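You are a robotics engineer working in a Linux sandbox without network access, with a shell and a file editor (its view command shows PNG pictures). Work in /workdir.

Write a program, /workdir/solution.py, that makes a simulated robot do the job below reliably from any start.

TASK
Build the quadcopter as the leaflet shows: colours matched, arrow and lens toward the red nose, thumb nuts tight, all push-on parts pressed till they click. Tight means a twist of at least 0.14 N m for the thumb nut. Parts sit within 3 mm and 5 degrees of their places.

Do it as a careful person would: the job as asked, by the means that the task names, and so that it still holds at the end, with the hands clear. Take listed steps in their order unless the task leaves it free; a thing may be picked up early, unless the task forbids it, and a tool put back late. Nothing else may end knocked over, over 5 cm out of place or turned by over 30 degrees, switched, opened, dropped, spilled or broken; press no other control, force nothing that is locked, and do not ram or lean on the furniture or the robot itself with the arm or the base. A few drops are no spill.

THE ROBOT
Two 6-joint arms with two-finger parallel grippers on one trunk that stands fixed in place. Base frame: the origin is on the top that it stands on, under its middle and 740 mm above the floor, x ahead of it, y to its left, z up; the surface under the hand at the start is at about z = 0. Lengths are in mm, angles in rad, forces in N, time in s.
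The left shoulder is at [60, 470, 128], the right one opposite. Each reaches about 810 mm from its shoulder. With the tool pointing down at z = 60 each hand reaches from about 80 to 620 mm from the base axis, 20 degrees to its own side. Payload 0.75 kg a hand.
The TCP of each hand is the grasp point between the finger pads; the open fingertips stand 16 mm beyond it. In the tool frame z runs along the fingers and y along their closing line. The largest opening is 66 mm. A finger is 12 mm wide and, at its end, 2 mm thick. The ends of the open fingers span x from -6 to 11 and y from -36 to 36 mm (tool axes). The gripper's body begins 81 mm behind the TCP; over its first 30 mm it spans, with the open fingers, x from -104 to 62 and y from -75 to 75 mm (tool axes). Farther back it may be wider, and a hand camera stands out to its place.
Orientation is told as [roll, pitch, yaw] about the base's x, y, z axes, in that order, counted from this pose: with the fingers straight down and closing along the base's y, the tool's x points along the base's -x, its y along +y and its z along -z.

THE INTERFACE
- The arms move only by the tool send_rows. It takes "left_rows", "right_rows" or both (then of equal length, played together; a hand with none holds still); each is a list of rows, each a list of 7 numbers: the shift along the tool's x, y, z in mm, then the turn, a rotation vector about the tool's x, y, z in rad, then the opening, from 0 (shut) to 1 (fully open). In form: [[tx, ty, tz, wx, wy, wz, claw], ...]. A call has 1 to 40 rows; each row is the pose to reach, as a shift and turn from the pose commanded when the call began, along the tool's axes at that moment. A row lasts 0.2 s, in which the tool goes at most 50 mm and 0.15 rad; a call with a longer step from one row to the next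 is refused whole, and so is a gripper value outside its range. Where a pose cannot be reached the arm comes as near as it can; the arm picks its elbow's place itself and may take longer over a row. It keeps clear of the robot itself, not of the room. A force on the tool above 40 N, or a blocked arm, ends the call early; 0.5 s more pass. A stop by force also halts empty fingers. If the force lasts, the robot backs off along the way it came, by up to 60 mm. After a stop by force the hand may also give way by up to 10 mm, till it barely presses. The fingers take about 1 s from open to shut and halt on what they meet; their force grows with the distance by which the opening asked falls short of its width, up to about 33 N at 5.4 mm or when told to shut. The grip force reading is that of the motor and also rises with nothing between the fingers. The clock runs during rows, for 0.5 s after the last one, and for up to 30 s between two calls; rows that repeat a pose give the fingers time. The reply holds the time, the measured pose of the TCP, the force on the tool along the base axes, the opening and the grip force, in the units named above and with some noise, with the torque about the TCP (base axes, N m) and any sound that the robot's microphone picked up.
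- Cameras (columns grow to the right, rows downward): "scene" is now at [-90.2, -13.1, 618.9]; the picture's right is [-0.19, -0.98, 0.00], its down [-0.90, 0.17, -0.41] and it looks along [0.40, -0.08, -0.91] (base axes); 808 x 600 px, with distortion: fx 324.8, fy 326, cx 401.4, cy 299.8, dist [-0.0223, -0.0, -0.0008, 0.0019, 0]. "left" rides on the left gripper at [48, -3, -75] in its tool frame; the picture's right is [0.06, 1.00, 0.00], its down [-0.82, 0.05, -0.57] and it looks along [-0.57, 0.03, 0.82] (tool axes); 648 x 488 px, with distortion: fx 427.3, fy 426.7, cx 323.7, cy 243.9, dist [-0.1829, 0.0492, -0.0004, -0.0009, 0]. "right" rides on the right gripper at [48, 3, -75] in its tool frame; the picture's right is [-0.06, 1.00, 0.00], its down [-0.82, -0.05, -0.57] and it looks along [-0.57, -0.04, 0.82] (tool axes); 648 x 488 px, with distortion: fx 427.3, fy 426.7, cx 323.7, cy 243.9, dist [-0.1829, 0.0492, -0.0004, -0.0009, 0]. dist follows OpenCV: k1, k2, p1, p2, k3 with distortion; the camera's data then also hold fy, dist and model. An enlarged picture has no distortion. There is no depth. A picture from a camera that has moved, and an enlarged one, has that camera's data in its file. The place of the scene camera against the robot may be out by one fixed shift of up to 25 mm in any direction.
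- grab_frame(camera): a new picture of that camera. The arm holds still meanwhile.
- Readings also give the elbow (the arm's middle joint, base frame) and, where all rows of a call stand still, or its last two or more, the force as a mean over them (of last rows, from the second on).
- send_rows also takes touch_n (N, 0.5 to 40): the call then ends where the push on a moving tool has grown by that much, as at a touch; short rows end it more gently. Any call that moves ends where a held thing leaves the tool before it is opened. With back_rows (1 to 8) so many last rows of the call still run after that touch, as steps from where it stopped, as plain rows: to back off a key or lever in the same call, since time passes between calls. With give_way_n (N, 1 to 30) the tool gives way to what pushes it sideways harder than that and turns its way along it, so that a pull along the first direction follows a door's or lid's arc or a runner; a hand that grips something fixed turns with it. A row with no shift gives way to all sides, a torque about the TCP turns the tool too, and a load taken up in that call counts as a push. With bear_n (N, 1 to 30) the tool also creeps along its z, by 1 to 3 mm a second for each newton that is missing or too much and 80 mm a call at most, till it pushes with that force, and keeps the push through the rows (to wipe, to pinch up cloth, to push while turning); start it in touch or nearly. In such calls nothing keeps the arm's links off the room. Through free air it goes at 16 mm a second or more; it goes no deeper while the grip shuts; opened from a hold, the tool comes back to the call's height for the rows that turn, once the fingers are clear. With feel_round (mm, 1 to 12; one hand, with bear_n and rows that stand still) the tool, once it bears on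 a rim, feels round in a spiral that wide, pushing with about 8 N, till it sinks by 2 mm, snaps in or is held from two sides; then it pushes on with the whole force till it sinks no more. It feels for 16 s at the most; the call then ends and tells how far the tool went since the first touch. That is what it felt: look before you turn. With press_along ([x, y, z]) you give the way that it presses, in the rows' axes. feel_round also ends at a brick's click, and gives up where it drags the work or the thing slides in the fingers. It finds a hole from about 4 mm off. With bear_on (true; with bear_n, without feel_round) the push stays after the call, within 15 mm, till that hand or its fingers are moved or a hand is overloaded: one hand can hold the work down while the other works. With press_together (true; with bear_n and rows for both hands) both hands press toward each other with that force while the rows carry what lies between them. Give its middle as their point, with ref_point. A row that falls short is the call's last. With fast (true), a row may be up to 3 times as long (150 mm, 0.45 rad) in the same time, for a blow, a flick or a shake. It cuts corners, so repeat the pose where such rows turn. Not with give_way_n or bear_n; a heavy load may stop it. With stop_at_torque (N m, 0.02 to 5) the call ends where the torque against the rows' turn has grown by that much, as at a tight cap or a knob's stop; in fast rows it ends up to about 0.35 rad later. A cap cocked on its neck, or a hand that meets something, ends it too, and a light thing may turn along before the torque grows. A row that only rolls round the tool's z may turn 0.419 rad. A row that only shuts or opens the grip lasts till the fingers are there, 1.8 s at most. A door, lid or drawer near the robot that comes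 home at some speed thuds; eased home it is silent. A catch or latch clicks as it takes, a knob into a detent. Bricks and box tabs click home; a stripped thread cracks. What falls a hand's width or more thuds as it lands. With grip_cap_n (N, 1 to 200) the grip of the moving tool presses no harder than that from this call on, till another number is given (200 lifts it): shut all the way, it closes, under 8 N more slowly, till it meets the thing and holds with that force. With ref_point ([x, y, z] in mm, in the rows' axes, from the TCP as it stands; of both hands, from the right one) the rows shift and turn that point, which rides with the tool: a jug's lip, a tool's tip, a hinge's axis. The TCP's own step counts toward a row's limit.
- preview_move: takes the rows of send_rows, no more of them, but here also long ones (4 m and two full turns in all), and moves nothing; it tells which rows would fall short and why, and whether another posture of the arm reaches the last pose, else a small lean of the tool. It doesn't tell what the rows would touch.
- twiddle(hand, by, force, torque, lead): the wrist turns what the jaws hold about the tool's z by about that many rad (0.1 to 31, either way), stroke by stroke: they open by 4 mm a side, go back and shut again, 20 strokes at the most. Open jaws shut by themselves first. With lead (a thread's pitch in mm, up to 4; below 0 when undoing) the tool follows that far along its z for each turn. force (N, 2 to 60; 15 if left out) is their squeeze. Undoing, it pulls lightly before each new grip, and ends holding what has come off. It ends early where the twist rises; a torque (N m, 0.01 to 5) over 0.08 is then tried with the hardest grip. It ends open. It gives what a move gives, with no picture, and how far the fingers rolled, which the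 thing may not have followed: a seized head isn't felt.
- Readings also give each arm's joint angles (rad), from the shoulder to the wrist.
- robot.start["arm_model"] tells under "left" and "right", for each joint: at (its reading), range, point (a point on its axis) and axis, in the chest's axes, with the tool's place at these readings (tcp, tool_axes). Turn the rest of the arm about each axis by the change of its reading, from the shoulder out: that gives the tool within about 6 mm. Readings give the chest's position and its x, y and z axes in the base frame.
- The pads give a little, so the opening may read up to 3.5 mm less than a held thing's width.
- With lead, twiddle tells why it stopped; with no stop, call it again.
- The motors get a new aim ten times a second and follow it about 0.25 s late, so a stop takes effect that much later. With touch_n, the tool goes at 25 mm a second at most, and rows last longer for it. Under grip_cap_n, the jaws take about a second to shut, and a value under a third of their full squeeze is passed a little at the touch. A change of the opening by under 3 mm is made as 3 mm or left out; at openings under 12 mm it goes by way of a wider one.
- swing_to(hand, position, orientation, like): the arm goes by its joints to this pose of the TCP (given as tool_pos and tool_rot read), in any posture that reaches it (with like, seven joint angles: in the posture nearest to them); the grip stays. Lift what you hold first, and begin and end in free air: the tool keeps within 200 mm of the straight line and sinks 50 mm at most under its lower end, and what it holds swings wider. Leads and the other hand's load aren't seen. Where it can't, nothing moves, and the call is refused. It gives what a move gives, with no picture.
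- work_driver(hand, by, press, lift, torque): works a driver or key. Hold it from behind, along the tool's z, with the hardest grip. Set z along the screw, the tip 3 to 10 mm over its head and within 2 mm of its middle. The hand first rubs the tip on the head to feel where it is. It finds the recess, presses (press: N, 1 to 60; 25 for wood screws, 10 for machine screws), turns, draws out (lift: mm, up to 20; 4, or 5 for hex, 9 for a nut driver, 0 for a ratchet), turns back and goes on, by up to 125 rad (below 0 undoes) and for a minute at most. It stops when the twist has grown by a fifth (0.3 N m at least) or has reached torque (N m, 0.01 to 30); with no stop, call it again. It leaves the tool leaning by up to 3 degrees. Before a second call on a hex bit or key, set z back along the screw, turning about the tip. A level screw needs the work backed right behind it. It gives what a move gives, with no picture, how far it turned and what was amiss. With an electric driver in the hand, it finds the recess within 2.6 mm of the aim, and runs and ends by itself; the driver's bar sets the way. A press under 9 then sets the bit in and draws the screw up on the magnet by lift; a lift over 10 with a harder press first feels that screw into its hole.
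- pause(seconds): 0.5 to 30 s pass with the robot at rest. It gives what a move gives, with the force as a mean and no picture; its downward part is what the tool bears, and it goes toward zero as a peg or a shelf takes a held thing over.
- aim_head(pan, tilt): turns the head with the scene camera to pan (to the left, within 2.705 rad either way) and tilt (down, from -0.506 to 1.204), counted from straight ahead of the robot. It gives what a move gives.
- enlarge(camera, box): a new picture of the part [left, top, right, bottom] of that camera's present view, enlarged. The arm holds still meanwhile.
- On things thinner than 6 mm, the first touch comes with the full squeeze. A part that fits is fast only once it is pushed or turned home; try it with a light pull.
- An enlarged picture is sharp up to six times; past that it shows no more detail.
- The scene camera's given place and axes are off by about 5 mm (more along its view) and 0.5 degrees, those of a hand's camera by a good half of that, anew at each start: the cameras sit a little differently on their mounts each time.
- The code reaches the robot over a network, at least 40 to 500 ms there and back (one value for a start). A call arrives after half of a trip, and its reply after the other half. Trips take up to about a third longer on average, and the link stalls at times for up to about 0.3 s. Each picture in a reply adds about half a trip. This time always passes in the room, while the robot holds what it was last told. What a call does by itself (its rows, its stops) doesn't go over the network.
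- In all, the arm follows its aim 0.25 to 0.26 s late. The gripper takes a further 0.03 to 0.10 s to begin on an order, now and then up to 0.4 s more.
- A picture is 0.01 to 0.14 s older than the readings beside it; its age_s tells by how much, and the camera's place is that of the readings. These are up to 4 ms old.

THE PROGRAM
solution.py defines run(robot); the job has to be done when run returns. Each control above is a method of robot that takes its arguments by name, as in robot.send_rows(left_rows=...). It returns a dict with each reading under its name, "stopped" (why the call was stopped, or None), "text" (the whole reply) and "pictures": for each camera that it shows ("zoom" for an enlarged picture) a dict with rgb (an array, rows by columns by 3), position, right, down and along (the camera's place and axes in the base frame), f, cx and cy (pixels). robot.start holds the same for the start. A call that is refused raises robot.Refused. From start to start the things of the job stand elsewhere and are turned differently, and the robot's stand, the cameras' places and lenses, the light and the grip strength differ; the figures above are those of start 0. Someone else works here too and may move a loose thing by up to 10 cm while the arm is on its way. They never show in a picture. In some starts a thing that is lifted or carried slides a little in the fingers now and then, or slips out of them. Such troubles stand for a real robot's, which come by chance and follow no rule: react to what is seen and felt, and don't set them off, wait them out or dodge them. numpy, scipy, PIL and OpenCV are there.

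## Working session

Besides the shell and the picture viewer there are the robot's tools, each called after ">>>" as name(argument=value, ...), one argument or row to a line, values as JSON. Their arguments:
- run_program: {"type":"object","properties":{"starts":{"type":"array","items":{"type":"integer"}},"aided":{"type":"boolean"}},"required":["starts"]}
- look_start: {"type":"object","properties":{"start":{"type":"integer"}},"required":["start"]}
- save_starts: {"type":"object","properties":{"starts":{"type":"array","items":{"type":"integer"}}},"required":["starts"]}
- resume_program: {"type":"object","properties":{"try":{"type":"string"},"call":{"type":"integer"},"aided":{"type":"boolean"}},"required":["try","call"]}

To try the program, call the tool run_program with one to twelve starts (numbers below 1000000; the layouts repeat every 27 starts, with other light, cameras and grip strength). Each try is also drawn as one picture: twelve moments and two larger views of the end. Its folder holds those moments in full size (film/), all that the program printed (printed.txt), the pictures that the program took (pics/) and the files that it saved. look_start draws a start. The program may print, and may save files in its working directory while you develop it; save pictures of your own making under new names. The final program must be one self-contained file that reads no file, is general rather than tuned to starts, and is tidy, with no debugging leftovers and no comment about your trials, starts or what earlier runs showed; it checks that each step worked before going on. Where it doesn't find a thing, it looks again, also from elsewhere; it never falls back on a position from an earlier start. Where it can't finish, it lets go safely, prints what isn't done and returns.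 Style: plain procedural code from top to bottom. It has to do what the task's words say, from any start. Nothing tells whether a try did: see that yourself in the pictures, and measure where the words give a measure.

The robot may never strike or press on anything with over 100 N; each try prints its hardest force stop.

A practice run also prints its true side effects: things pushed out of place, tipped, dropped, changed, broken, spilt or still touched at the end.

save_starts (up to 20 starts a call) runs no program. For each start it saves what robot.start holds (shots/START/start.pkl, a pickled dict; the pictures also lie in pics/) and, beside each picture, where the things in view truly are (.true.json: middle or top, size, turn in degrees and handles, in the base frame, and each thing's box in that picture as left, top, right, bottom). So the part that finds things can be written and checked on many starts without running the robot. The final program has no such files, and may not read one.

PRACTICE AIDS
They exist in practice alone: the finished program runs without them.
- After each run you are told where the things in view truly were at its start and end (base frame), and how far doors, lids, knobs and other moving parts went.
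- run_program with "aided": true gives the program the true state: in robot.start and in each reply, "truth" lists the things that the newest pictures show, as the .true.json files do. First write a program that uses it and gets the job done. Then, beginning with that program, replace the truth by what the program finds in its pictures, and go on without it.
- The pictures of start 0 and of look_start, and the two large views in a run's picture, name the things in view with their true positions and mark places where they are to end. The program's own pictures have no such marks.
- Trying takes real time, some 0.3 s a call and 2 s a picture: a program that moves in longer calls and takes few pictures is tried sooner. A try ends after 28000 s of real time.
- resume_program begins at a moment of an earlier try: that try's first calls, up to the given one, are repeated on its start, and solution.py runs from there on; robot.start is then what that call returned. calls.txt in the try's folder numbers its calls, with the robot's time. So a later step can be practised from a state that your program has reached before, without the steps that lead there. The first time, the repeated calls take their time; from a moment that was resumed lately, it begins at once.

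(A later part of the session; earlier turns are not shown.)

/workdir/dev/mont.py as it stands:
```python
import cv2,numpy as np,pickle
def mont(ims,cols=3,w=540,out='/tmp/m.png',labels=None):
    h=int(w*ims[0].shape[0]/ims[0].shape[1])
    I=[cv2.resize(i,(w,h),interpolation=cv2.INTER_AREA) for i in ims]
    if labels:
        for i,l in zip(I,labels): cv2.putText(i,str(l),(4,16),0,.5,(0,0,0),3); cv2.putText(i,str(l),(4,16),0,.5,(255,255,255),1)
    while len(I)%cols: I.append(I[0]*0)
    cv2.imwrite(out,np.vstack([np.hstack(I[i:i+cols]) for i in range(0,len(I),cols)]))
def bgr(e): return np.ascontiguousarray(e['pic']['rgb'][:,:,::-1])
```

View /tmp/m.png

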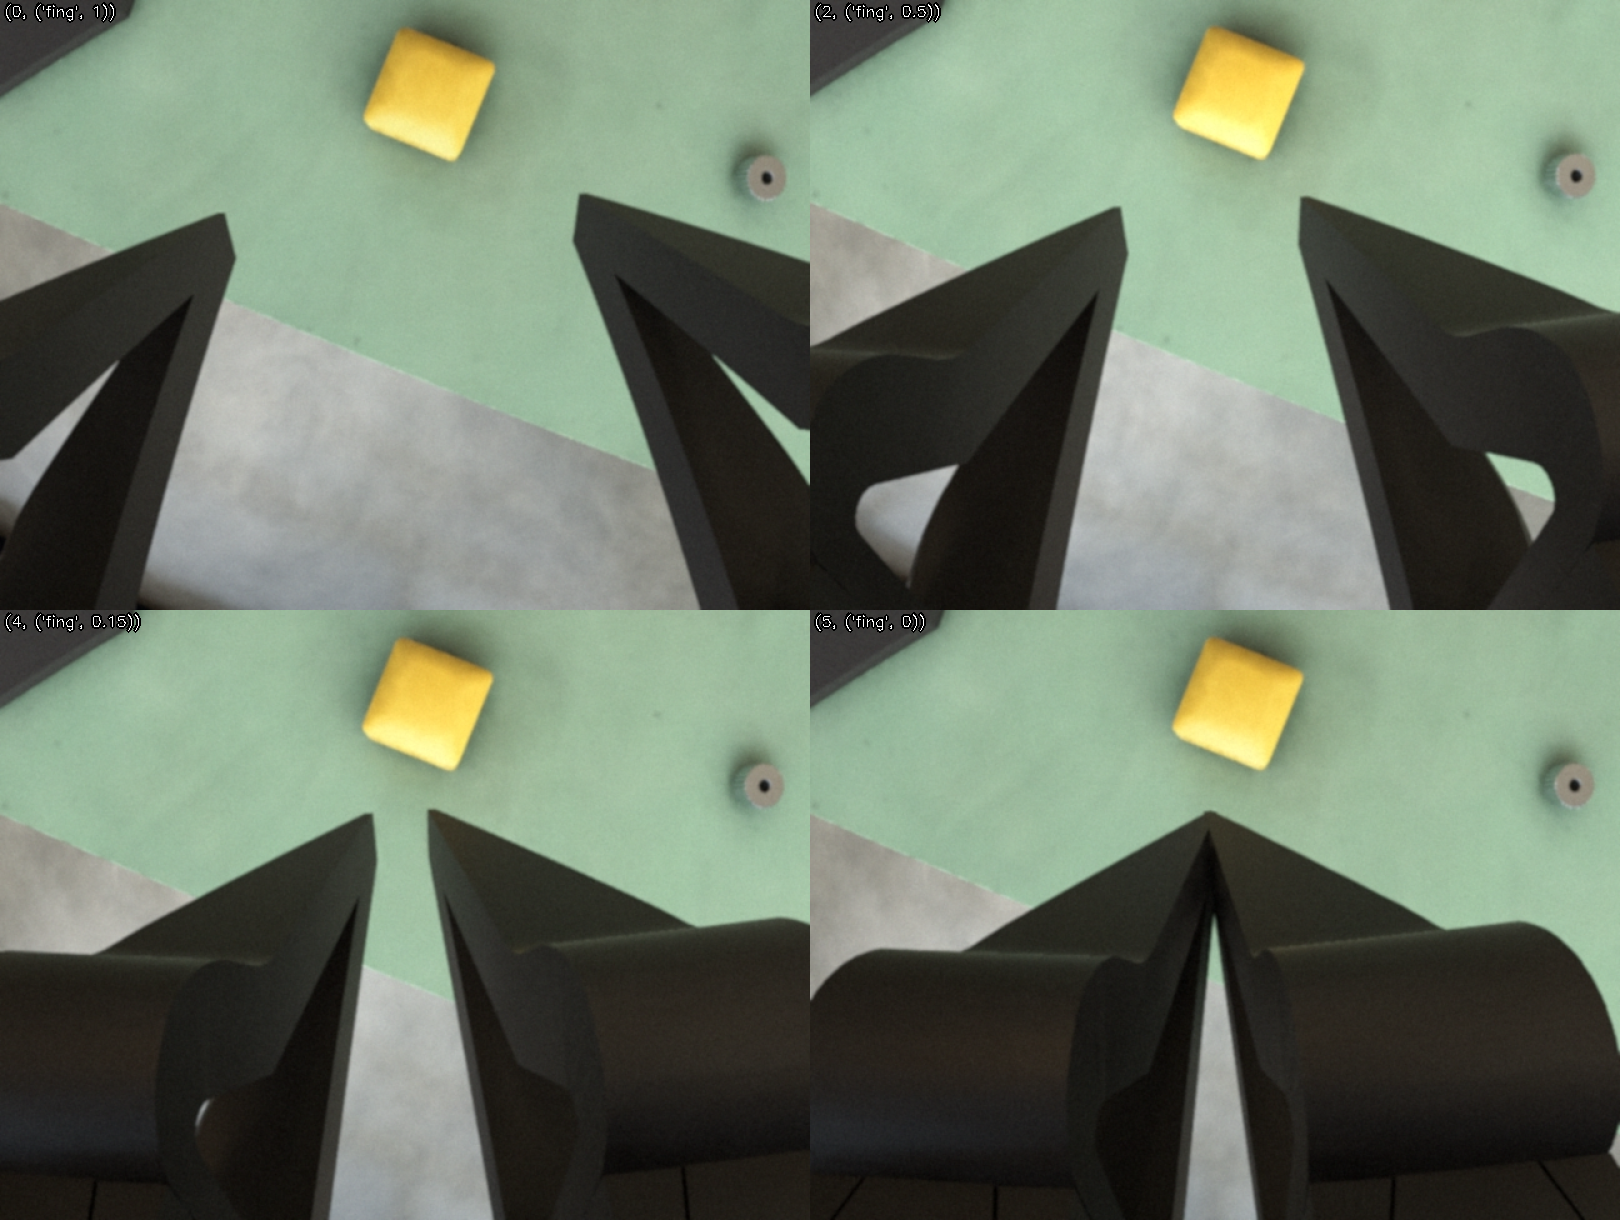

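```bash
cd /workdir/dev; cat > a_geo.py <<'E'
"""Builds the quadcopter of the leaflet with two arms, guided by the hand cameras.

Poses are 4 x 4 matrices, lengths are in mm. Every part is modelled as a few convex solids whose
outlines are fitted to the pictures; the same fits teach how far the arms lie off their readings.
"""
import cv2
import numpy as np
from scipy.ndimage import gaussian_filter1d
from scipy.spatial import ConvexHull
from scipy.spatial.transform import Rotation

PI = np.pi
UP = np.array([0.0, 0.0, 1.0])
HANDS = ("left", "right")
inv = np.linalg.inv
norm = np.linalg.norm


# ---------------------------------------------------------------- poses

def shift(x, y=0.0, z=0.0):
    pose = np.eye(4)
    pose[:3, 3] = x if np.ndim(x) else (x, y, z)
    return pose


def turn(x, y=0.0, z=0.0):
    pose = np.eye(4)
    pose[:3, :3] = cv2.Rodrigues(np.array(x if np.ndim(x) else (x, y, z), float))[0]
    return pose


def turn_of(pose):
    return Rotation.from_matrix(pose[:3, :3]).as_rotvec()


def apply(pose, points):
    return np.asarray(points, float) @ pose[:3, :3].T + pose[:3, 3]


def nudged(pose, step):
    """The pose shifted by step[:3] and turned about its own origin by step[3:], in base axes."""
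    out = turn(step[3:]) @ pose
    out[:3, 3] = pose[:3, 3] + step[:3]
    return out


def gap(pose, goal):
    """The step that nudges pose into goal."""
    return np.r_[goal[:3, 3] - pose[:3, 3], turn_of(goal @ inv(pose))]


def yaw_of(pose):
    return np.arctan2(pose[1, 0] - pose[0, 1], pose[0, 0] + pose[1, 1])


def wrapped(angle, period=2 * PI):
    return (angle + period / 2) % period - period / 2


def unit(vectors):
    return vectors / np.maximum(norm(vectors, axis=-1, keepdims=True), 1e-9)


E
cat > b_solid.py <<'E'
# ---------------------------------------------------------------- shapes

def solid(points, colour):
    """A convex solid: its corners, face planes and edges (two ends and two face normals each)."""
    points = np.array(points, float)
    hull = ConvexHull(points)
    planes, face = np.unique(np.round(hull.equations, 4) + 0.0, axis=0, return_inverse=True)
    edges = [np.r_[points[tri[k - 1]], points[tri[k - 2]], hull.equations[i, :3], hull.equations[j, :3]]
             for i, tri in enumerate(hull.simplices) for k, j in enumerate(hull.neighbors[i])
             if j > i and face[i] != face[j]]
    middle = (points.min(0) + points.max(0)) / 2
    return dict(points=points, planes=planes, edges=np.array(edges), colour=colour,
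                middle=middle, radius=norm(points - middle, axis=1).max())


def block(x0, x1, y0, y1, z0, z1, bevel=0.0):
    low, high = np.array([x0, y0, z0], float), np.array([x1, y1, z1], float)
    signs = np.array([(i, j, k) for i in (-1, 1) for j in (-1, 1) for k in (-1, 1)])
    return np.vstack([(low + high) / 2 + signs * ((high - low) / 2 - bevel * (1 - axis)) for axis in np.eye(3)])


def lathe(profile, x=0.0, y=0.0, sides=20):
    angles = np.arange(sides) * 2 * PI / sides
    return np.array([(x + r * np.cos(a), y + r * np.sin(a), z) for r, z in profile for a in angles])


def drum(r, z0, z1, x=0.0, y=0.0, bevel=0.0):
    return lathe([(r - bevel, z0), (r, z0 + bevel), (r, z1 - bevel), (r - bevel, z1)], x, y)


def slab(corners, z0, z1):
    return np.array([(x, s * y, z) for x, y in corners for s in (-1, 1) for z in (z0, z1)])


E
cat > c_see.py <<'E'
# ---------------------------------------------------------------- seeing

def picture(raw):
    """A camera picture with its lens data."""
    rgb = raw["rgb"].astype(np.float32)
    return dict(rgb=rgb, f=raw["f"], fy=raw.get("fy", raw["f"]), cx=raw["cx"], cy=raw["cy"],
                dist=np.array(raw.get("dist", np.zeros(5)), float))


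def to_pixels(pic, rays):
    """Pixel positions of rays given as (x / z, y / z) in the camera's frame."""
    x, y = rays[..., 0], rays[..., 1]
    k1, k2, p1, p2, _ = pic["dist"]
    r2 = x * x + y * y
    radial = 1 + r2 * (k1 + r2 * k2)
    return np.stack([pic["cx"] + pic["f"] * (x * radial + 2 * p1 * x * y + p2 * (r2 + 2 * x * x)),
                     pic["cy"] + pic["fy"] * (y * radial + 2 * p2 * x * y + p1 * (r2 + 2 * y * y))], -1)


def to_rays(pic, pixels):
    lens = np.array([[pic["f"], 0, pic["cx"]], [0, pic["fy"], pic["cy"]], [0, 0, 1]])
    return cv2.undistortPoints(np.array(pixels, float).reshape(-1, 1, 2), lens, pic["dist"]).reshape(-1, 2)


def in_frame(pic, pixels, margin):
    rows, cols = pic["rgb"].shape[:2]
    return ((pixels > margin) & (pixels < (cols - 1 - margin, rows - 1 - margin))).all(-1)


def first_hits(things, rays):
    """Depth and running number of the first solid on each ray; things are (solids, pose in the camera)."""
    depth, which, number = np.full(len(rays), np.inf), np.full(len(rays), -1), 0
    rays = np.c_[rays, np.ones(len(rays))]
    square = (rays * rays).sum(1)
    for solids, pose in things:
        eye, ways = inv(pose)[:3, 3], rays @ pose[:3, :3]
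        for s in solids:
            to_middle = s["middle"] - eye
            near = np.flatnonzero(to_middle @ to_middle - (ways @ to_middle) ** 2 / square < s["radius"] ** 2)
            if len(near):
                slope = ways[near] @ s["planes"][:, :3].T
                t = -(s["planes"][:, :3] @ eye + s["planes"][:, 3]) / np.where(slope == 0, 1e-12, slope)
                enter, leave = np.where(slope < 0, t, 0).max(1), np.where(slope < 0, np.inf, t).min(1)
                hit = (enter < leave) & (enter < depth[near])
                depth[near[hit]], which[near[hit]] = enter[hit], number
            number += 1
    return depth, which


def outline(pic, solids, pose, others=(), step=5.0):
    """Visible points on the solids' outlines, about step pixels apart; poses are in the camera's frame."""
    eye = inv(pose)[:3, 3]
    edges = np.vstack([s["edges"] for s in solids])
    owner = np.repeat(np.arange(len(solids)), [len(s["edges"]) for s in solids])
    sight = edges[:, :3] - eye
    rim = ((sight * edges[:, 6:9]).sum(1) > 0) != ((sight * edges[:, 9:]).sum(1) > 0)
    a, b = apply(pose, edges[:, :3]), apply(pose, edges[:, 3:6])
    rim &= (a[:, 2] > 8) & (b[:, 2] > 8)
    edges, owner, a, b = edges[rim], owner[rim], a[rim], b[rim]
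    along = b[:, :2] / b[:, 2:] - a[:, :2] / a[:, 2:]
    length = np.minimum(norm(along, axis=1) * pic["f"], 1500)
    ends = np.cumsum(length)
    marks = np.arange(step / 2, length.sum(), step)
    i = np.searchsorted(ends, marks)
    points = edges[i, 3:6] + (edges[i, :3] - edges[i, 3:6]) * ((ends[i] - marks) / length[i])[:, None]
    seen = apply(pose, points)
    rays, owner = seen[:, :2] / seen[:, 2:], owner[i]
    normals = unit(along[i, ::-1] * (1, -1))
    centres = apply(pose, [s["points"].mean(0) for s in solids])[owner]
    outward = (normals * (seen[:, 2:] * rays - centres[:, :2] + rays * (centres[:, 2:] - seen[:, 2:]))).sum(1)
    normals *= np.sign(outward)[:, None]
    keep = in_frame(pic, to_pixels(pic, rays), 4) & (norm(rays, axis=1) < 1.3)
    points, rays, normals, owner, depth = points[keep], rays[keep], normals[keep], owner[keep], seen[keep, 2]
    things = [(solids, pose), *others]
    colours = np.array([s["colour"] for group, _ in things for s in group] + ["mat"])
    hit_depth, hit = first_hits(things, np.vstack([rays + normals * d / pic["f"] for d in (-0.7, 2.0)]))
    inner, outer = colours[hit].reshape(2, -1)
    keep = (hit[:len(rays)] == owner) & (inner != outer) & (hit_depth[len(rays):] > depth * (1 - 8 / pic["f"]) - 1)
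    keep &= ~np.isin(inner, VAGUE) & ~np.isin(outer, VAGUE) & ~(np.isin(inner, DARK) & np.isin(outer, DARK))
    return dict(points=points[keep], rays=rays[keep], normals=normals[keep], owner=owner[keep],
                inner=inner[keep], outer=outer[keep])


def edge_candidates(pic, rim, reach):
    """Up to four likely edges across each outline point: their offsets in pixels and their merits."""
    offsets = np.arange(-reach - 4, reach + 5)
    line = rim["rays"][:, None] + rim["normals"][:, None] * offsets[:, None] / pic["f"]
    sideways = rim["normals"][:, None, ::-1] * (1, -1) / pic["f"]
    profile = 0
    for k in (-1.2, 0, 1.2):
        pixels = to_pixels(pic, line + k * sideways).astype(np.float32)
        profile = profile + cv2.remap(pic["rgb"], pixels, None, cv2.INTER_CUBIC, borderMode=cv2.BORDER_REPLICATE) / 3
    slope = norm(gaussian_filter1d(profile, 0.9, axis=1, order=1), axis=2)
    inner, outer = np.ones((2, *slope.shape))
    for colour in set(rim["inner"]) & set(HUES):
        rows = rim["inner"] == colour
        like = likeness(profile[rows] * pic.get("gain", 1), colour)
        inner[rows] = 0.08 + 0.92 * like
        outer[rows] = 1 - 0.92 * like
    for colour in set(rim["outer"]) & set(HUES):
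        rows = rim["outer"] == colour
        like = likeness(profile[rows] * pic.get("gain", 1), colour)
        outer[rows] *= 0.4 + 0.6 * like
        inner[rows] *= 1 - 0.6 * like * ~np.isin(rim["inner"][rows], ["steel"])[:, None]
    before, here, after = slope[:, 3:-5], slope[:, 4:-4], slope[:, 5:-3]
    merit = ((here >= before) & (here > after)) * here ** 2 / (here ** 2 + 6.0 ** 2)
    merit = merit * np.maximum(inner[:, 1:-7], inner[:, 2:-6]) * np.maximum(outer[:, 7:-1], outer[:, 6:-2])
    merit *= np.sqrt(here / np.maximum(cv2.dilate(here, np.ones((1, 9))), 1e-6))
    place = offsets[4:-4] + np.clip((after - before) / (2 * (2 * here - before - after) + 1e-6), -0.5, 0.5)
    best = np.argsort(-merit, axis=1)[:, :4]
    return np.take_along_axis(place, best, 1), np.take_along_axis(merit, best, 1)


def fit(pics, camera, solids, pose, spread, others=(), reaches=(14, 6, 3), axes=None, prior=None):
    """Moves pose till the solids' outlines lie on the pictures' edges.

    spread tells how far (mm, rad, along axes) the pose may be from prior. Returns the pose, the share of
    the outline that was found, the number of outline points and the information matrix of the pictures.
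    """
    prior = pose if prior is None else prior
    basis = np.kron(np.eye(2), np.eye(3) if axes is None else axes[:3, :3])
    stiffness = basis @ np.diag(1 / np.square(spread)) @ basis.T
    view = inv(camera)
    others = [(group, view @ place) for group, place in others]
    found, information = np.zeros(1), np.zeros((6, 6))
    for reach in reaches:
        columns = []
        for pic in pics:
            rim = outline(pic, solids, view @ pose, others, 7.0 if reach > 6 else 4.0)
            if len(rim["rays"]):
                columns.append((rim["points"], rim["rays"], rim["normals"], np.full(len(rim["rays"]), pic["f"]),
                                *edge_candidates(pic, rim, reach)))
        if sum(len(c[0]) for c in columns) < 8:
            return pose, 0.0, 0, np.zeros((6, 6))
        points, rays, normals, focal, places, merits = (np.concatenate(c) for c in zip(*columns))
        for width in np.geomspace(reach * 0.7, max(reach * 0.2, 0.8), 5):
            seen = apply(view @ pose, points)
            now = seen[:, :2] / seen[:, 2:]
            scale = focal / seen[:, 2]
            misses = places - (((now - rays) * normals).sum(1) * focal)[:, None]
            weights = merits / (1 + misses ** 2 / (width ** 2 + (0.12 * scale[:, None]) ** 2)) ** 2
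            best = weights.argmax(1)[:, None]
            miss, found = np.take_along_axis(misses, best, 1)[:, 0], np.take_along_axis(weights, best, 1)[:, 0]
            pull = (np.c_[normals, -(normals * now).sum(1)] * scale[:, None]) @ view[:3, :3]
            slopes = np.c_[pull, np.cross(points @ pose[:3, :3].T, pull)]
            weight = found / (0.16 + (0.08 * scale) ** 2 + 0.1 * width ** 2) * min(1, 60 / len(points))
            information = slopes.T * weight @ slopes
            pose = nudged(pose, np.linalg.solve(information + stiffness,
                                                slopes.T * weight @ miss + stiffness @ gap(pose, prior)))
    return pose, float(np.mean(np.minimum(found * 2, 1))), len(found), information


E
cat > stats.py <<'E'
import cv2,numpy as np,json,glob
# colour statistics of the mat in all hand pictures
for s in range(27):
    o=[]
    for c in ('left','right'):
        I=cv2.imread(f'../shots/{s}/pics/000_{c}.png')[:,:,::-1].astype(float)
        m=(I[...,1]>I[...,0]*1.04)&(I[...,1]>I[...,2]*1.04)&(I[...,1]>70)
        v=np.median(I[m],0)
        g=cv2.cvtColor(I.astype(np.float32),cv2.COLOR_RGB2GRAY)
        n=np.median(np.abs(g-cv2.GaussianBlur(g,(0,0),1.5))[m])*1.48
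        o.append(f'{m.mean():.2f} {v} r/g {v[0]/v[1]:.2f} b/g {v[2]/v[1]:.2f} n {n:.1f}')
    print(s,*o,sep='   ')
E
python3 stats.py; python3 -c "
from mont import *
ims=[cv2.imread(f'../shots/{s}/pics/000_{c}.png') for s in (2,3,7,8,9,11,13,15,16,19,21,22) for c in ('left','right')]
mont(ims,cols=6,w=300)"
```

```text
0   0.40 [129. 149. 119.] r/g 0.87 b/g 0.80 n 2.2   0.46 [136. 163. 139.] r/g 0.83 b/g 0.85 n 0.7
1   0.44 [108. 127.  95.] r/g 0.85 b/g 0.75 n 1.2   0.40 [146. 180. 145.] r/g 0.81 b/g 0.81 n 1.1
2   0.51 [109. 131. 107.] r/g 0.83 b/g 0.82 n 0.6   0.50 [159. 186. 152.] r/g 0.85 b/g 0.82 n 1.7
3   0.46 [123. 138. 108.] r/g 0.89 b/g 0.78 n 0.8   0.47 [108. 126. 101.] r/g 0.86 b/g 0.80 n 2.1
4   0.43 [113. 137. 108.] r/g 0.82 b/g 0.79 n 0.7   0.49 [126. 146. 112.] r/g 0.86 b/g 0.77 n 1.0
5   0.42 [138. 162. 133.] r/g 0.85 b/g 0.82 n 0.8   0.53 [140. 166. 140.] r/g 0.84 b/g 0.84 n 1.5
6   0.50 [110. 132. 109.] r/g 0.83 b/g 0.83 n 2.0   0.48 [137. 156. 127.] r/g 0.88 b/g 0.81 n 1.6
7   0.47 [115. 138. 112.] r/g 0.83 b/g 0.81 n 1.0   0.46 [116. 139. 116.] r/g 0.83 b/g 0.83 n 1.9
8   0.51 [112. 136. 106.] r/g 0.82 b/g 0.78 n 0.7   0.51 [119. 148. 124.] r/g 0.80 b/g 0.84 n 2.1
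9   0.36 [146. 162. 128.] r/g 0.90 b/g 0.79 n 1.0   0.54 [145. 170. 142.] r/g 0.85 b/g 0.84 n 1.5
10   0.50 [117. 140. 114.] r/g 0.84 b/g 0.81 n 0.6   0.47 [136. 168. 139.] r/g 0.81 b/g 0.83 n 1.0
11   0.43 [117. 136. 108.] r/g 0.86 b/g 0.79 n 1.4   0.49 [148. 168. 135.] r/g 0.88 b/g 0.80 n 0.7
12   0.45 [129. 156. 133.] r/g 0.83 b/g 0.85 n 1.6   0.56 [142. 174. 154.] r/g 0.82 b/g 0.89 n 1.0
13   0.33 [112. 131. 107.] r/g 0.85 b/g 0.82 n 1.0   0.49 [149. 163. 125.] r/g 0.91 b/g 0.77 n 2.0
14   0.45 [130. 155. 127.] r/g 0.84 b/g 0.82 n 0.9   0.52 [119. 150. 127.] r/g 0.79 b/g 0.85 n 0.7
15   0.47 [117. 135. 102.] r/g 0.87 b/g 0.76 n 1.1   0.44 [143. 156. 114.] r/g 0.92 b/g 0.73 n 0.9
16   0.48 [115. 136. 101.] r/g 0.85 b/g 0.74 n 1.7   0.52 [152. 173. 135.] r/g 0.88 b/g 0.78 n 1.2
17   0.44 [125. 141. 115.] r/g 0.89 b/g 0.82 n 1.0   0.53 [153. 178. 150.] r/g 0.86 b/g 0.84 n 1.4
18   0.47 [136. 162. 124.] r/g 0.84 b/g 0.77 n 1.3   0.52 [132. 153. 118.] r/g 0.86 b/g 0.77 n 1.4
19   0.41 [141. 160. 123.] r/g 0.88 b/g 0.77 n 1.4   0.47 [145. 161. 125.] r/g 0.90 b/g 0.78 n 0.9
20   0.40 [125. 142. 110.] r/g 0.88 b/g 0.77 n 1.8   0.50 [157. 186. 153.] r/g 0.84 b/g 0.82 n 1.1
21   0.46 [148. 178. 143.] r/g 0.83 b/g 0.80 n 0.7   0.43 [153. 183. 150.] r/g 0.84 b/g 0.82 n 1.4
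22   0.47 [139. 158. 129.] r/g 0.88 b/g 0.82 n 1.6   0.48 [158. 177. 145.] r/g 0.89 b/g 0.82 n 1.8
23   0.51 [120. 142. 112.] r/g 0.85 b/g 0.79 n 0.7   0.52 [140. 169. 140.] r/g 0.83 b/g 0.83 n 0.8
24   0.46 [140. 167. 135.] r/g 0.84 b/g 0.81 n 0.7   0.49 [148. 178. 149.] r/g 0.83 b/g 0.84 n 1.7
25   0.50 [137. 170. 147.] r/g 0.81 b/g 0.86 n 2.2   0.50 [110. 144. 125.] r/g 0.76 b/g 0.87 n 1.5
26   0.43 [115. 141. 118.] r/g 0.82 b/g 0.84 n 1.1   0.55 [136. 164. 141.] r/g 0.83 b/g 0.86 n 0.7
```

View /tmp/m.png

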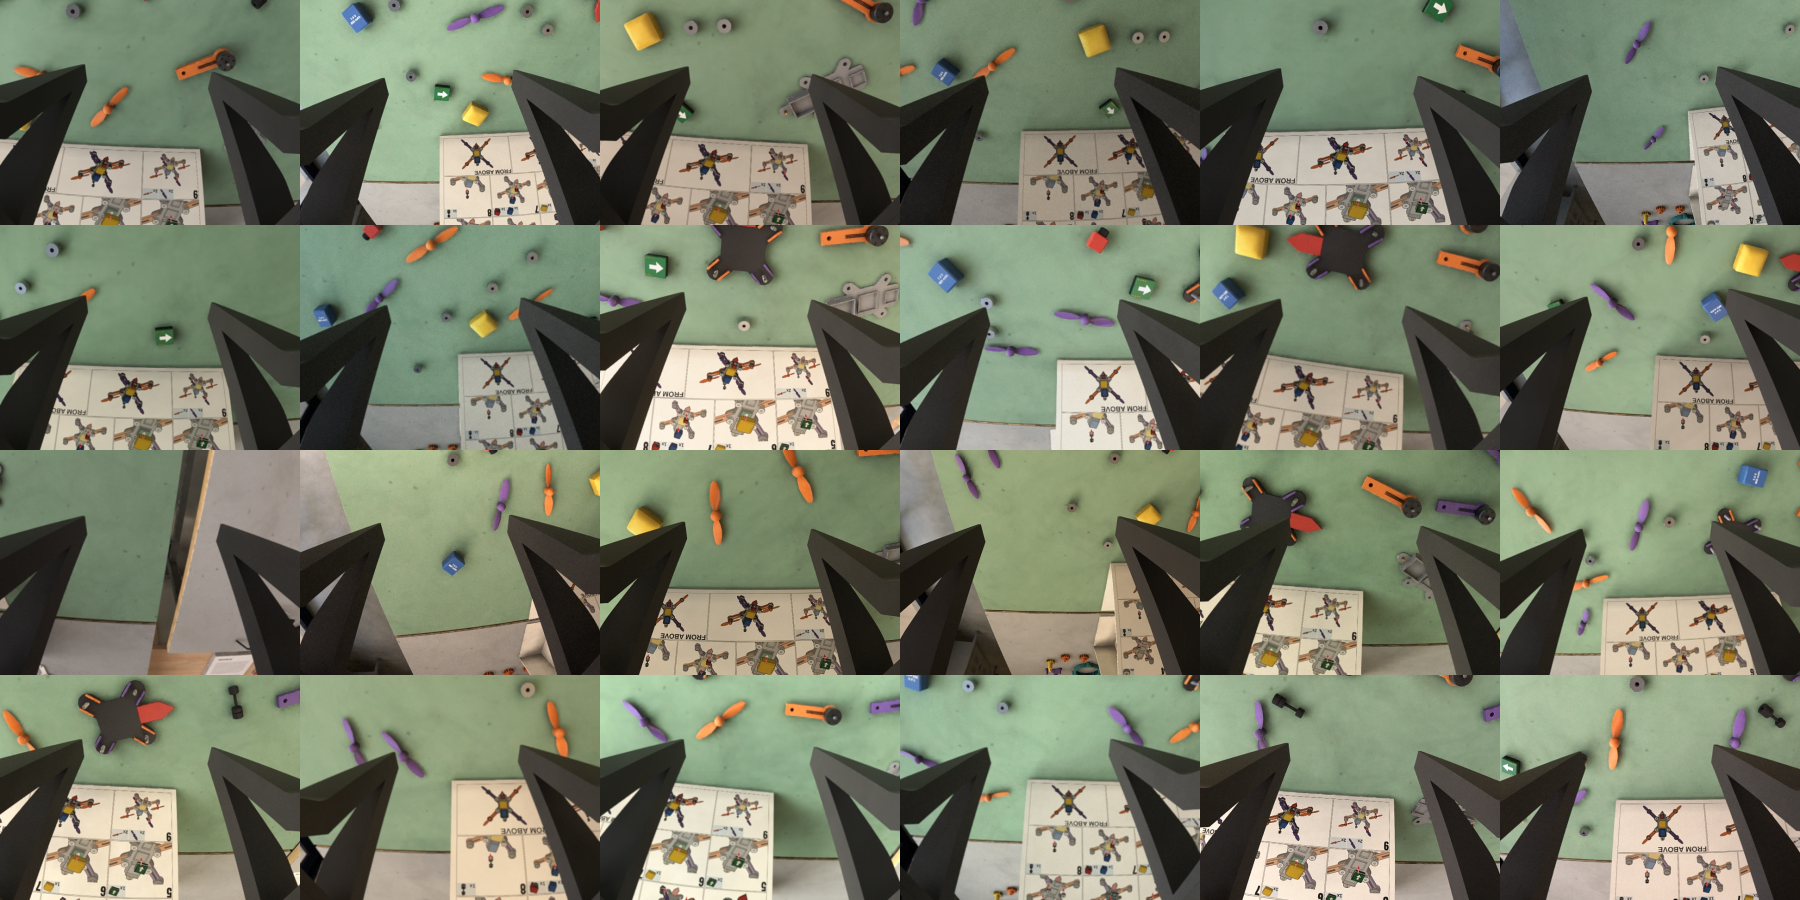

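```bash
cd /workdir/dev; cat > c_colour.py <<'E'
# ---------------------------------------------------------------- colours

MAT_RGB = np.array([126.0, 150.0, 123.0])
# hue and its tolerance (degrees), range of saturation, range of brightness
HUES = dict(orange=(-33, 20, 0.11, 1, 25, 300), red=(-2, 15, 0.15, 1, 25, 300), yellow=(-70, 22, 0.11, 1, 40, 300),
            purple=(64, 30, 0.07, 1, 20, 300), blue=(122, 25, 0.10, 1, 20, 300), green=(-146, 25, 0.15, 1, 20, 300),
            mat=(-130, 32, 0.045, 0.16, 45, 300), black=(0, 999, -1, 0.12, -50, 78), grey=(0, 75, -1, 0.12, 60, 300),
            white=(0, 999, -1, 0.07, 150, 300))
DARK = ["black", "finger"]
VAGUE = ["vague"]


def ramp(value, width):
    return np.clip(0.5 + value / width, 0, 1)


def likeness(rgb, colour):
    """How well (0 to 1) white-balanced pixels match a named colour."""
    hue, tolerance, sat_low, sat_high, dim, bright = HUES[colour]
    total = rgb.sum(-1)
    u, v = (rgb[..., 0] - rgb[..., 1]) / (total + 30), (rgb[..., 2] - rgb[..., 1]) / (total + 30)
    sat = np.hypot(u, v)
    like = ramp(tolerance - np.abs(wrapped(np.degrees(np.arctan2(v, u)) - hue, 360)), 12)
    if colour == "grey":
        like = ramp(u + v + 0.06, 0.05)
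    return (like * ramp(sat - sat_low, 0.04) * ramp(sat_high - sat, 0.04)
            * ramp(total / 3 - dim, 24) * ramp(bright - total / 3, 24))


def white_balance(rgb):
    """Gains that bring the mat in a picture to its usual colour."""
    pixels = rgb[::4, ::4].reshape(-1, 3)
    red, green, blue = pixels.T
    mat = pixels[(green > 60) & (green > 1.03 * red) & (green < 1.45 * red) & (green > 1.07 * blue) & (green < 1.6 * blue)]
    return (MAT_RGB / np.median(mat, 0) if len(mat) > 200 else np.ones(3)).astype(np.float32)


E
cat > pm.py <<'E'
# parametric models for offline fitting
exec(open('/workdir/dev/a_geo.py').read()+open('/workdir/dev/b_solid.py').read()+open('/workdir/dev/c_colour.py').read()+open('/workdir/dev/c_see.py').read())
import pickle,json,os
from mont import mont
class P(dict):
    __getattr__=dict.__getitem__
def capsule(x0,x1,r,z0,z1,b=0):
    d=drum(r,z0,z1,x1,0,b); d=d[d[:,0]>=x1-1e-6]
    return np.vstack([d,block(x0,x1,-r,r,z0,z1,b)])
def m_body(p):
    S=[(slab([(p.sx,p.sy),(p.sy,p.sx),(-p.sx,p.sy),(-p.sy,p.sx)],0,p.h),'black'),(slab([(p.n0,p.nw),(p.n1,p.nw),(p.n2,.01)],p.nz0,p.nz1),'red')]
    for k in range(4):
        T=turn(0,0,PI/4+k*PI/2)
        S.append((apply(T,capsule(20,p.lx,p.lr,0,p.h,.5)),'black'))
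        for s in (-1,1): S.append((apply(T,block(p.r0,p.r1,*sorted((s*p.ri,s*p.ro)),p.h,p.rh,.6)),('purple','orange')[k%2]))
        S.append((apply(T,lathe([(p.sr,p.h),(p.sr,p.sh-1),(p.sr-.8,p.sh)],p.R)),'steel'))
    return S
def m_arm(p):
    # origin: the hole, on the bar's underside
    return [(block(-p.e,p.L,-p.w,p.w,0,p.h,.5),'orange'),(drum(p.pr,0,p.h,p.L,0,.5),'orange'),(drum(p.fr,-p.fh,0,p.L,0,.5),'orange'),
      (drum(p.br,p.h,p.m0,p.L),'vague'),(drum(p.mr,p.m0,p.m1,p.L,0,p.mb),'black'),(lathe([(p.sr,p.m1),(p.sr,p.sh-p.sc),(p.sr-p.sc*.6,p.sh)],p.L),'steel'),
      (drum(p.hr,p.h,p.h+.02),'hole'),(block(p.w0,p.L-11,-2.6,2.6,p.h,p.h+1.2),'vague')]
def m_deck(p):
    S=[(slab([(p.x1,p.w-p.c),(p.x1-p.c*.3,p.w-p.c*.3),(p.x1-p.c,p.w),(p.x0+p.c,p.w),(p.x0+p.c*.3,p.w-p.c*.3),(p.x0,p.w-p.c)],0,p.h),'grey'),(apply(turn(0,0,PI),capsule(50,p.tx,p.tr,0,p.h)),'grey')]
    for k in range(4):
        T=turn(0,0,PI/4+k*PI/2)
        S.append((apply(T,capsule(20,p.lx,p.lr,0,p.h)),'grey')); S.append((apply(T,drum(p.hr,p.h,p.h+.02,p.R)),'hole'))
    S.append((lathe([(p.pr,p.h),(p.pr,p.ph-1.5),(p.pr-1,p.ph)],-p.px),'yellow'))
    for x,a,b,h in ((0,p.fa,p.fa,p.fh),(p.cx,p.ca,p.ca,p.ch),(-p.bx,p.ba,p.bb,p.bh)):
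        S.append((block(x-a,x+a,-b,b,p.h,h),'tray'))
    return S
def m_fc(p):
    return [(block(-p.a,p.a,-p.a,p.a,0,p.z0,.8),'black'),(block(-p.b,p.b,-p.b,p.b,p.z0,p.z1,.4),'green'),
      (slab([(p.t1,.01),(p.t0,p.tw)],p.z1,p.z1+.1),'white'),(slab([(p.s0,p.sw),(p.t0,p.sw)],p.z1,p.z1+.1),'white')]
def rsq(a,c,z): return [(sx*u,sy*v,z) for sx in(-1,1) for sy in(-1,1) for u,v in ((a,a-c),(a-c*.3,a-c*.3),(a-c,a))]
def m_canopy(p): return [(np.array(rsq(p.a,p.c,0)+rsq(p.a1,p.c1,p.z1)+rsq(p.a2,p.c1,p.z2)+rsq(p.a3,p.c1,p.z3)),'yellow')]
def m_bat(p): return [(block(-p.a,p.a,-p.b,p.b,0,p.h,p.c),'blue')]
def m_cam(p): return [(block(-p.a,p.a,-p.b,p.b,0,p.h,p.c),'red'),(apply(shift(0,0,p.lz)@turn(0,PI/2,0),lathe([(p.lr,p.a),(p.lr,p.lx-1.5),(p.lr-1.5,p.lx)])),'black')]
def m_ant(p): return [(drum(p.r0,0,p.z0,0,0,.5),'black'),(drum(p.r1,p.z0,p.z1,0,0,p.c1),'black'),(drum(p.r2,p.z1,p.z2),'black'),(drum(p.r3,p.z2,p.z3,0,0,p.c3),'black')]
def m_nut(p): return [(drum(p.r,0,p.h),'steel'),(drum(p.r-.5,p.h,p.h+.02),'top'),(drum(p.hr,p.h+.02,p.h+.04),'hole')]
def m_prop(p,sg=1,col='orange'):
    S=[(lathe([(p.r,0),(p.r,p.z1),(p.r*p.k1,p.z1+(p.h-p.z1)*.5),(p.r*p.k2,p.z1+(p.h-p.z1)*.87),(.5,p.h)]),col)]
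    b=np.array([(x,s*w*np.cos(p.tw)+t*.5*np.sin(p.tw)*-sg,p.bz+sg*s*w*np.sin(p.tw)+t*.5*np.cos(p.tw)) for x,w in ((6,p.w0),(14,p.w1),(27,p.w2),(41,p.w3),(p.L,p.w4)) for s in(-1,1) for t in(-1,1)])
    return S+[(b,col),(b*(-1,-1,1),col)]
INIT=dict(
body=P(sx=30,sy=14,h=6,n0=32,n1=65,n2=82,nw=13,nz0=0,nz1=6,lx=48,lr=14,r0=31,r1=53,ri=9.5,ro=13,rh=10,sr=2.5,sh=29,R=48),
arm=P(e=10,L=62,w=9,h=8,pr=14,fr=5,fh=6,br=11,m0=15,m1=29,mr=13,mb=1,sr=2.5,sh=38,sc=2,hr=3,w0=20),
deck=P(x1=64,x0=-66,w=22,c=6,h=4,tx=78,tr=12,lx=48,lr=10,hr=3.2,R=48,pr=2.5,ph=12,px=78,fa=17.5,fh=8,cx=46,ca=12.5,ch=8,bx=44,ba=22.5,bb=17.5,bh=14),
fc=P(a=14.5,b=15,z0=9,z1=12.5,t1=11,t0=1,tw=8,s0=-10,sw=3),
canopy=P(a=21,c=2,a1=20.5,c1=4,z1=17,a2=17,z2=21,a3=10,z3=24),
bat=P(a=20,b=15,h=26,c=2),cam=P(a=10,b=10,h=22,c=1,lz=13,lr=6.5,lx=19),
ant=P(r0=8,z0=9,r1=8,z1=15,c1=1.2,r2=2.5,z2=35,r3=7,z3=46,c3=1.5),nut=P(r=9.8,h=13,hr=2.8),
prop=P(r=7,z1=11,k1=.85,k2=.45,h=18,tw=.35,bz=8,w0=2.5,w1=5.5,w2=7.5,w3=5.5,w4=1.5,L=50))
FN=dict(body=m_body,arm=m_arm,deck=m_deck,fc=m_fc,canopy=m_canopy,bat=m_bat,cam=m_cam,ant=m_ant,nut=m_nut,prop=m_prop)
def build(S): return [solid(a,c) for a,c in S]
def camT(p):
    T=np.eye(4); R=np.array([p['right'],p['down'],p['along']]).T; u,_,v=np.linalg.svd(R); T[:3,:3]=u@v; T[:3,3]=p['position']; return T
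def toolT(r,h):
    T=np.eye(4); T[:3,:3]=Rotation.from_euler('xyz',r[h+'_tool_rot']).as_matrix()@np.diag([-1.,1,-1]); T[:3,3]=r[h+'_tool_pos']; return T
def fingers(op):
    out=[]
    for s in (-1,1):
        pts=np.array([(x,s*(op/2+y),z) for x,y,z in FING])
        out.append(solid(pts,'finger'))
    return out
FING=[(9.5,-.5,16),(9.5,2.5,16),(-2.5,-.5,16),(-2.5,2.5,16),(24,2,-45),(24,20,-40),(-17,2,-45),(-17,20,-45)]
def draw(pic,solids,T,others=(),scale=1,img=None):
    I=np.ascontiguousarray(np.clip(pic['rgb'],0,255).astype(np.uint8)[:,:,::-1]) if img is None else img
    if scale!=1 and img is None: I=cv2.resize(I,None,fx=scale,fy=scale,interpolation=cv2.INTER_CUBIC)
    r=outline(pic,solids,T,others,3)
    for q in (to_pixels(pic,r['rays'])+.5)*scale-.5: cv2.circle(I,(int(round(q[0]*4)),int(round(q[1]*4))),3,(255,255,0),-1,cv2.LINE_AA,2)
    return I
E
cat > ini.py <<'E'
from pm import *
L1=pickle.load(open('../runs/006_start5/log.pkl','rb')); L2=pickle.load(open('../runs/008_start5/log.pkl','rb'))
TR=L1[0]['truth']; import json
TR=json.load(open('../shots/5/pics/000_scene.true.json'))['things']
KIND={0:'body',1:'arm',2:'arm',3:'arm',4:'arm',5:'deck',6:'fc',7:'canopy',8:'bat',9:'cam',10:'ant',11:'prop',12:'prop',13:'prop',14:'prop',15:'nut'}
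def truepose(t,k):
    c=t['centre']; T=shift(c[0],c[1],0)@turn(0,0,np.radians(t['yaw']))
    if k=='body': return T@turn(0,0,-PI/2)@shift(-17.5,0,0)
    if k=='deck': return T@turn(0,0,-PI/2)@shift(13,0,0)
    if k=='arm': return T@shift(-31,0,1)@turn(0,-np.radians(5.5),0)
    if k=='cam': return T@turn(0,0,-PI/2)@shift(-4.5,0,0)
    if k=='ant': return T@shift(0,0,8)@turn(PI/2,0,0)@shift(0,0,-23)
    if k in('fc','bat'): return T@turn(0,0,-PI/2)
    return T
def model(i,p):
    k=KIND[i]
    if k=='prop': return m_prop(p,*((1,'orange') if i in(11,13) else (-1,'purple')))
    S=FN[k](p)
    if i in (2,4): S=[(a,'purple' if c=='orange' else c) for a,c in S]
    return S
V=[]
for L in (L1,L2):
    for j,e in enumerate(L):
        if e['tag'][-1]=='z':
            i=e['tag'][0]; h=e['cam']
            a,b=picture(L[j-1]['pic']),picture(e['pic']); a['gain']=b['gain']=white_balance(a['rgb'])
            V.append(dict(i=i,pics=[a,b],C=camT(e['pic']),F=[(fingers(66),toolT(e['r'],h))],tag=e['tag'],T=truepose(TR[i],KIND[i])))
for run,names in (('004',{'body':0,'deck':5}),('005',{'z%02d'%i:i for i in (1,3,6,7,8,9,10,11,14,15)})):
    for n,(nm,i) in enumerate(names.items()):
        j=n+6 if run=='004' else n+1
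        raw=json.load(open(f'../runs/{run}_start5/pics/{j:03d}_zoom.json')); raw['rgb']=cv2.imread(f'../runs/{run}_start5/pics/{j:03d}_zoom.png')[:,:,::-1]
        b=picture(raw); b['gain']=white_balance(b['rgb'])
        V.append(dict(i=i,pics=[b,b],C=camT(raw),F=[],tag=(i,'scene'),T=truepose(TR[i],KIND[i])))
def coarse(pic,C,S,T,F,rng):
    # shift search on colour maps
    r=outline(pic,S,inv(C)@T,(),8)
    k=np.isin(r['inner'],list(HUES))|(r['inner']=='steel')
    sc=4 if pic['f']>500 else 2
    small=cv2.resize(pic['rgb']*pic['gain'],None,fx=1/sc,fy=1/sc,interpolation=cv2.INTER_AREA)
    n=int(rng*pic['f']/ (inv(C)@T)[2,3]/sc); tot=np.zeros((2*n+1,2*n+1))
    for c in set(r['inner'][k]):
        M=likeness(small,c) if c in HUES else 1-likeness(small,'mat')
        M=np.pad(cv2.GaussianBlur(M,(0,0),1),n+8)
        m=r['inner']==c
        for d,sg in ((-2*sc,1),(2*sc,-1)):
            for x,y in np.round(to_pixels(pic,r['rays'][m]+r['normals'][m]*d/pic['f'])/sc).astype(int)+8: tot+=sg*M[y:y+2*n+1,x:x+2*n+1]
    y,x=np.unravel_index(tot.argmax(),tot.shape)
    z=(inv(C)@T)[2,3]
    return nudged(T,np.r_[C[:3,:3]@np.array([(x-n)*sc/pic['f']*z,(y-n)*sc/pic['f']*z,0]),0,0,0])
if __name__=='__main__':
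    ims=[];seen=set()
    for v in V:
        k=KIND[v['i']]; S=build(model(v['i'],INIT[k]))
        v['T']=coarse(v['pics'][0],v['C'],S,v['T'],v['F'],28)
        v['T'],q,n,_=fit(v['pics'][:1],v['C'],S,v['T'],[10,10,10,.04,.04,.1],v['F'],(14,8))
        v['T'],q,n,_=fit(v['pics'][1:],v['C'],S,v['T'],[10,10,10,.04,.04,.1],v['F'],(20,10,6))
        v['q']=q
        if k not in seen:
            seen.add(k); ims.append(draw(v['pics'][1],S,inv(v['C'])@v['T'],[(a,inv(v['C'])@b) for a,b in v['F']]))
    print([(v['i'],round(v['q'],2)) for v in V])
    pickle.dump([v['T'] for v in V],open('poses.pkl','wb'))
    mont(ims,cols=4,w=450)
E
time python3 ini.py
```

```text
[(0, 0.48), (0, 0.46), (0, 0.48), (0, 0.53), (0, 0.47), (0, 0.51), (8, 0.64), (8, 0.64), (8, 0.58), (9, 0.84), (9, 0.71), (9, 0.93), (7, 0.96), (7, 0.68), (7, 0.58), (15, 0.59), (15, 0.6), (15, 0.58), (13, 0.54), (13, 0.66), (13, 0.5), (5, 0.19), (5, 0.14), (5, 0.43), (5, 0.49), (3, 0.82), (3, 0.79), (3, 0.73), (3, 0.54), (10, 0.16), (10, 0.16), (10, 0.11), (10, 0.07), (6, 0.51), (6, 0.57), (6, 0.53), (6, 0.35), (4, 0.54), (4, 0.6), (7, 0.84), (7, 0.75), (7, 0.83), (7, 0.79), (9, 0.73), (9, 0.7), (9, 0.75), (8, 0.72), (8, 0.73), (15, 0.56), (15, 0.18), (15, 0.51), (11, 0.54), (11, 0.53), (11, 0.6), (11, 0.64), (14, 0.63), (14, 0.38), (14, 0.4), (0, 0.43), (5, 0.29), (1, 0.83), (3, 0.66), (6, 0.56), (7, 0.61), (8, 0.61), (9, 0.6), (10, 0.15), (11, 0.61), (14, 0.45), (15, 0.6)]
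real	0m4.534s
user	0m3.678s
sys	0m0.886s
```

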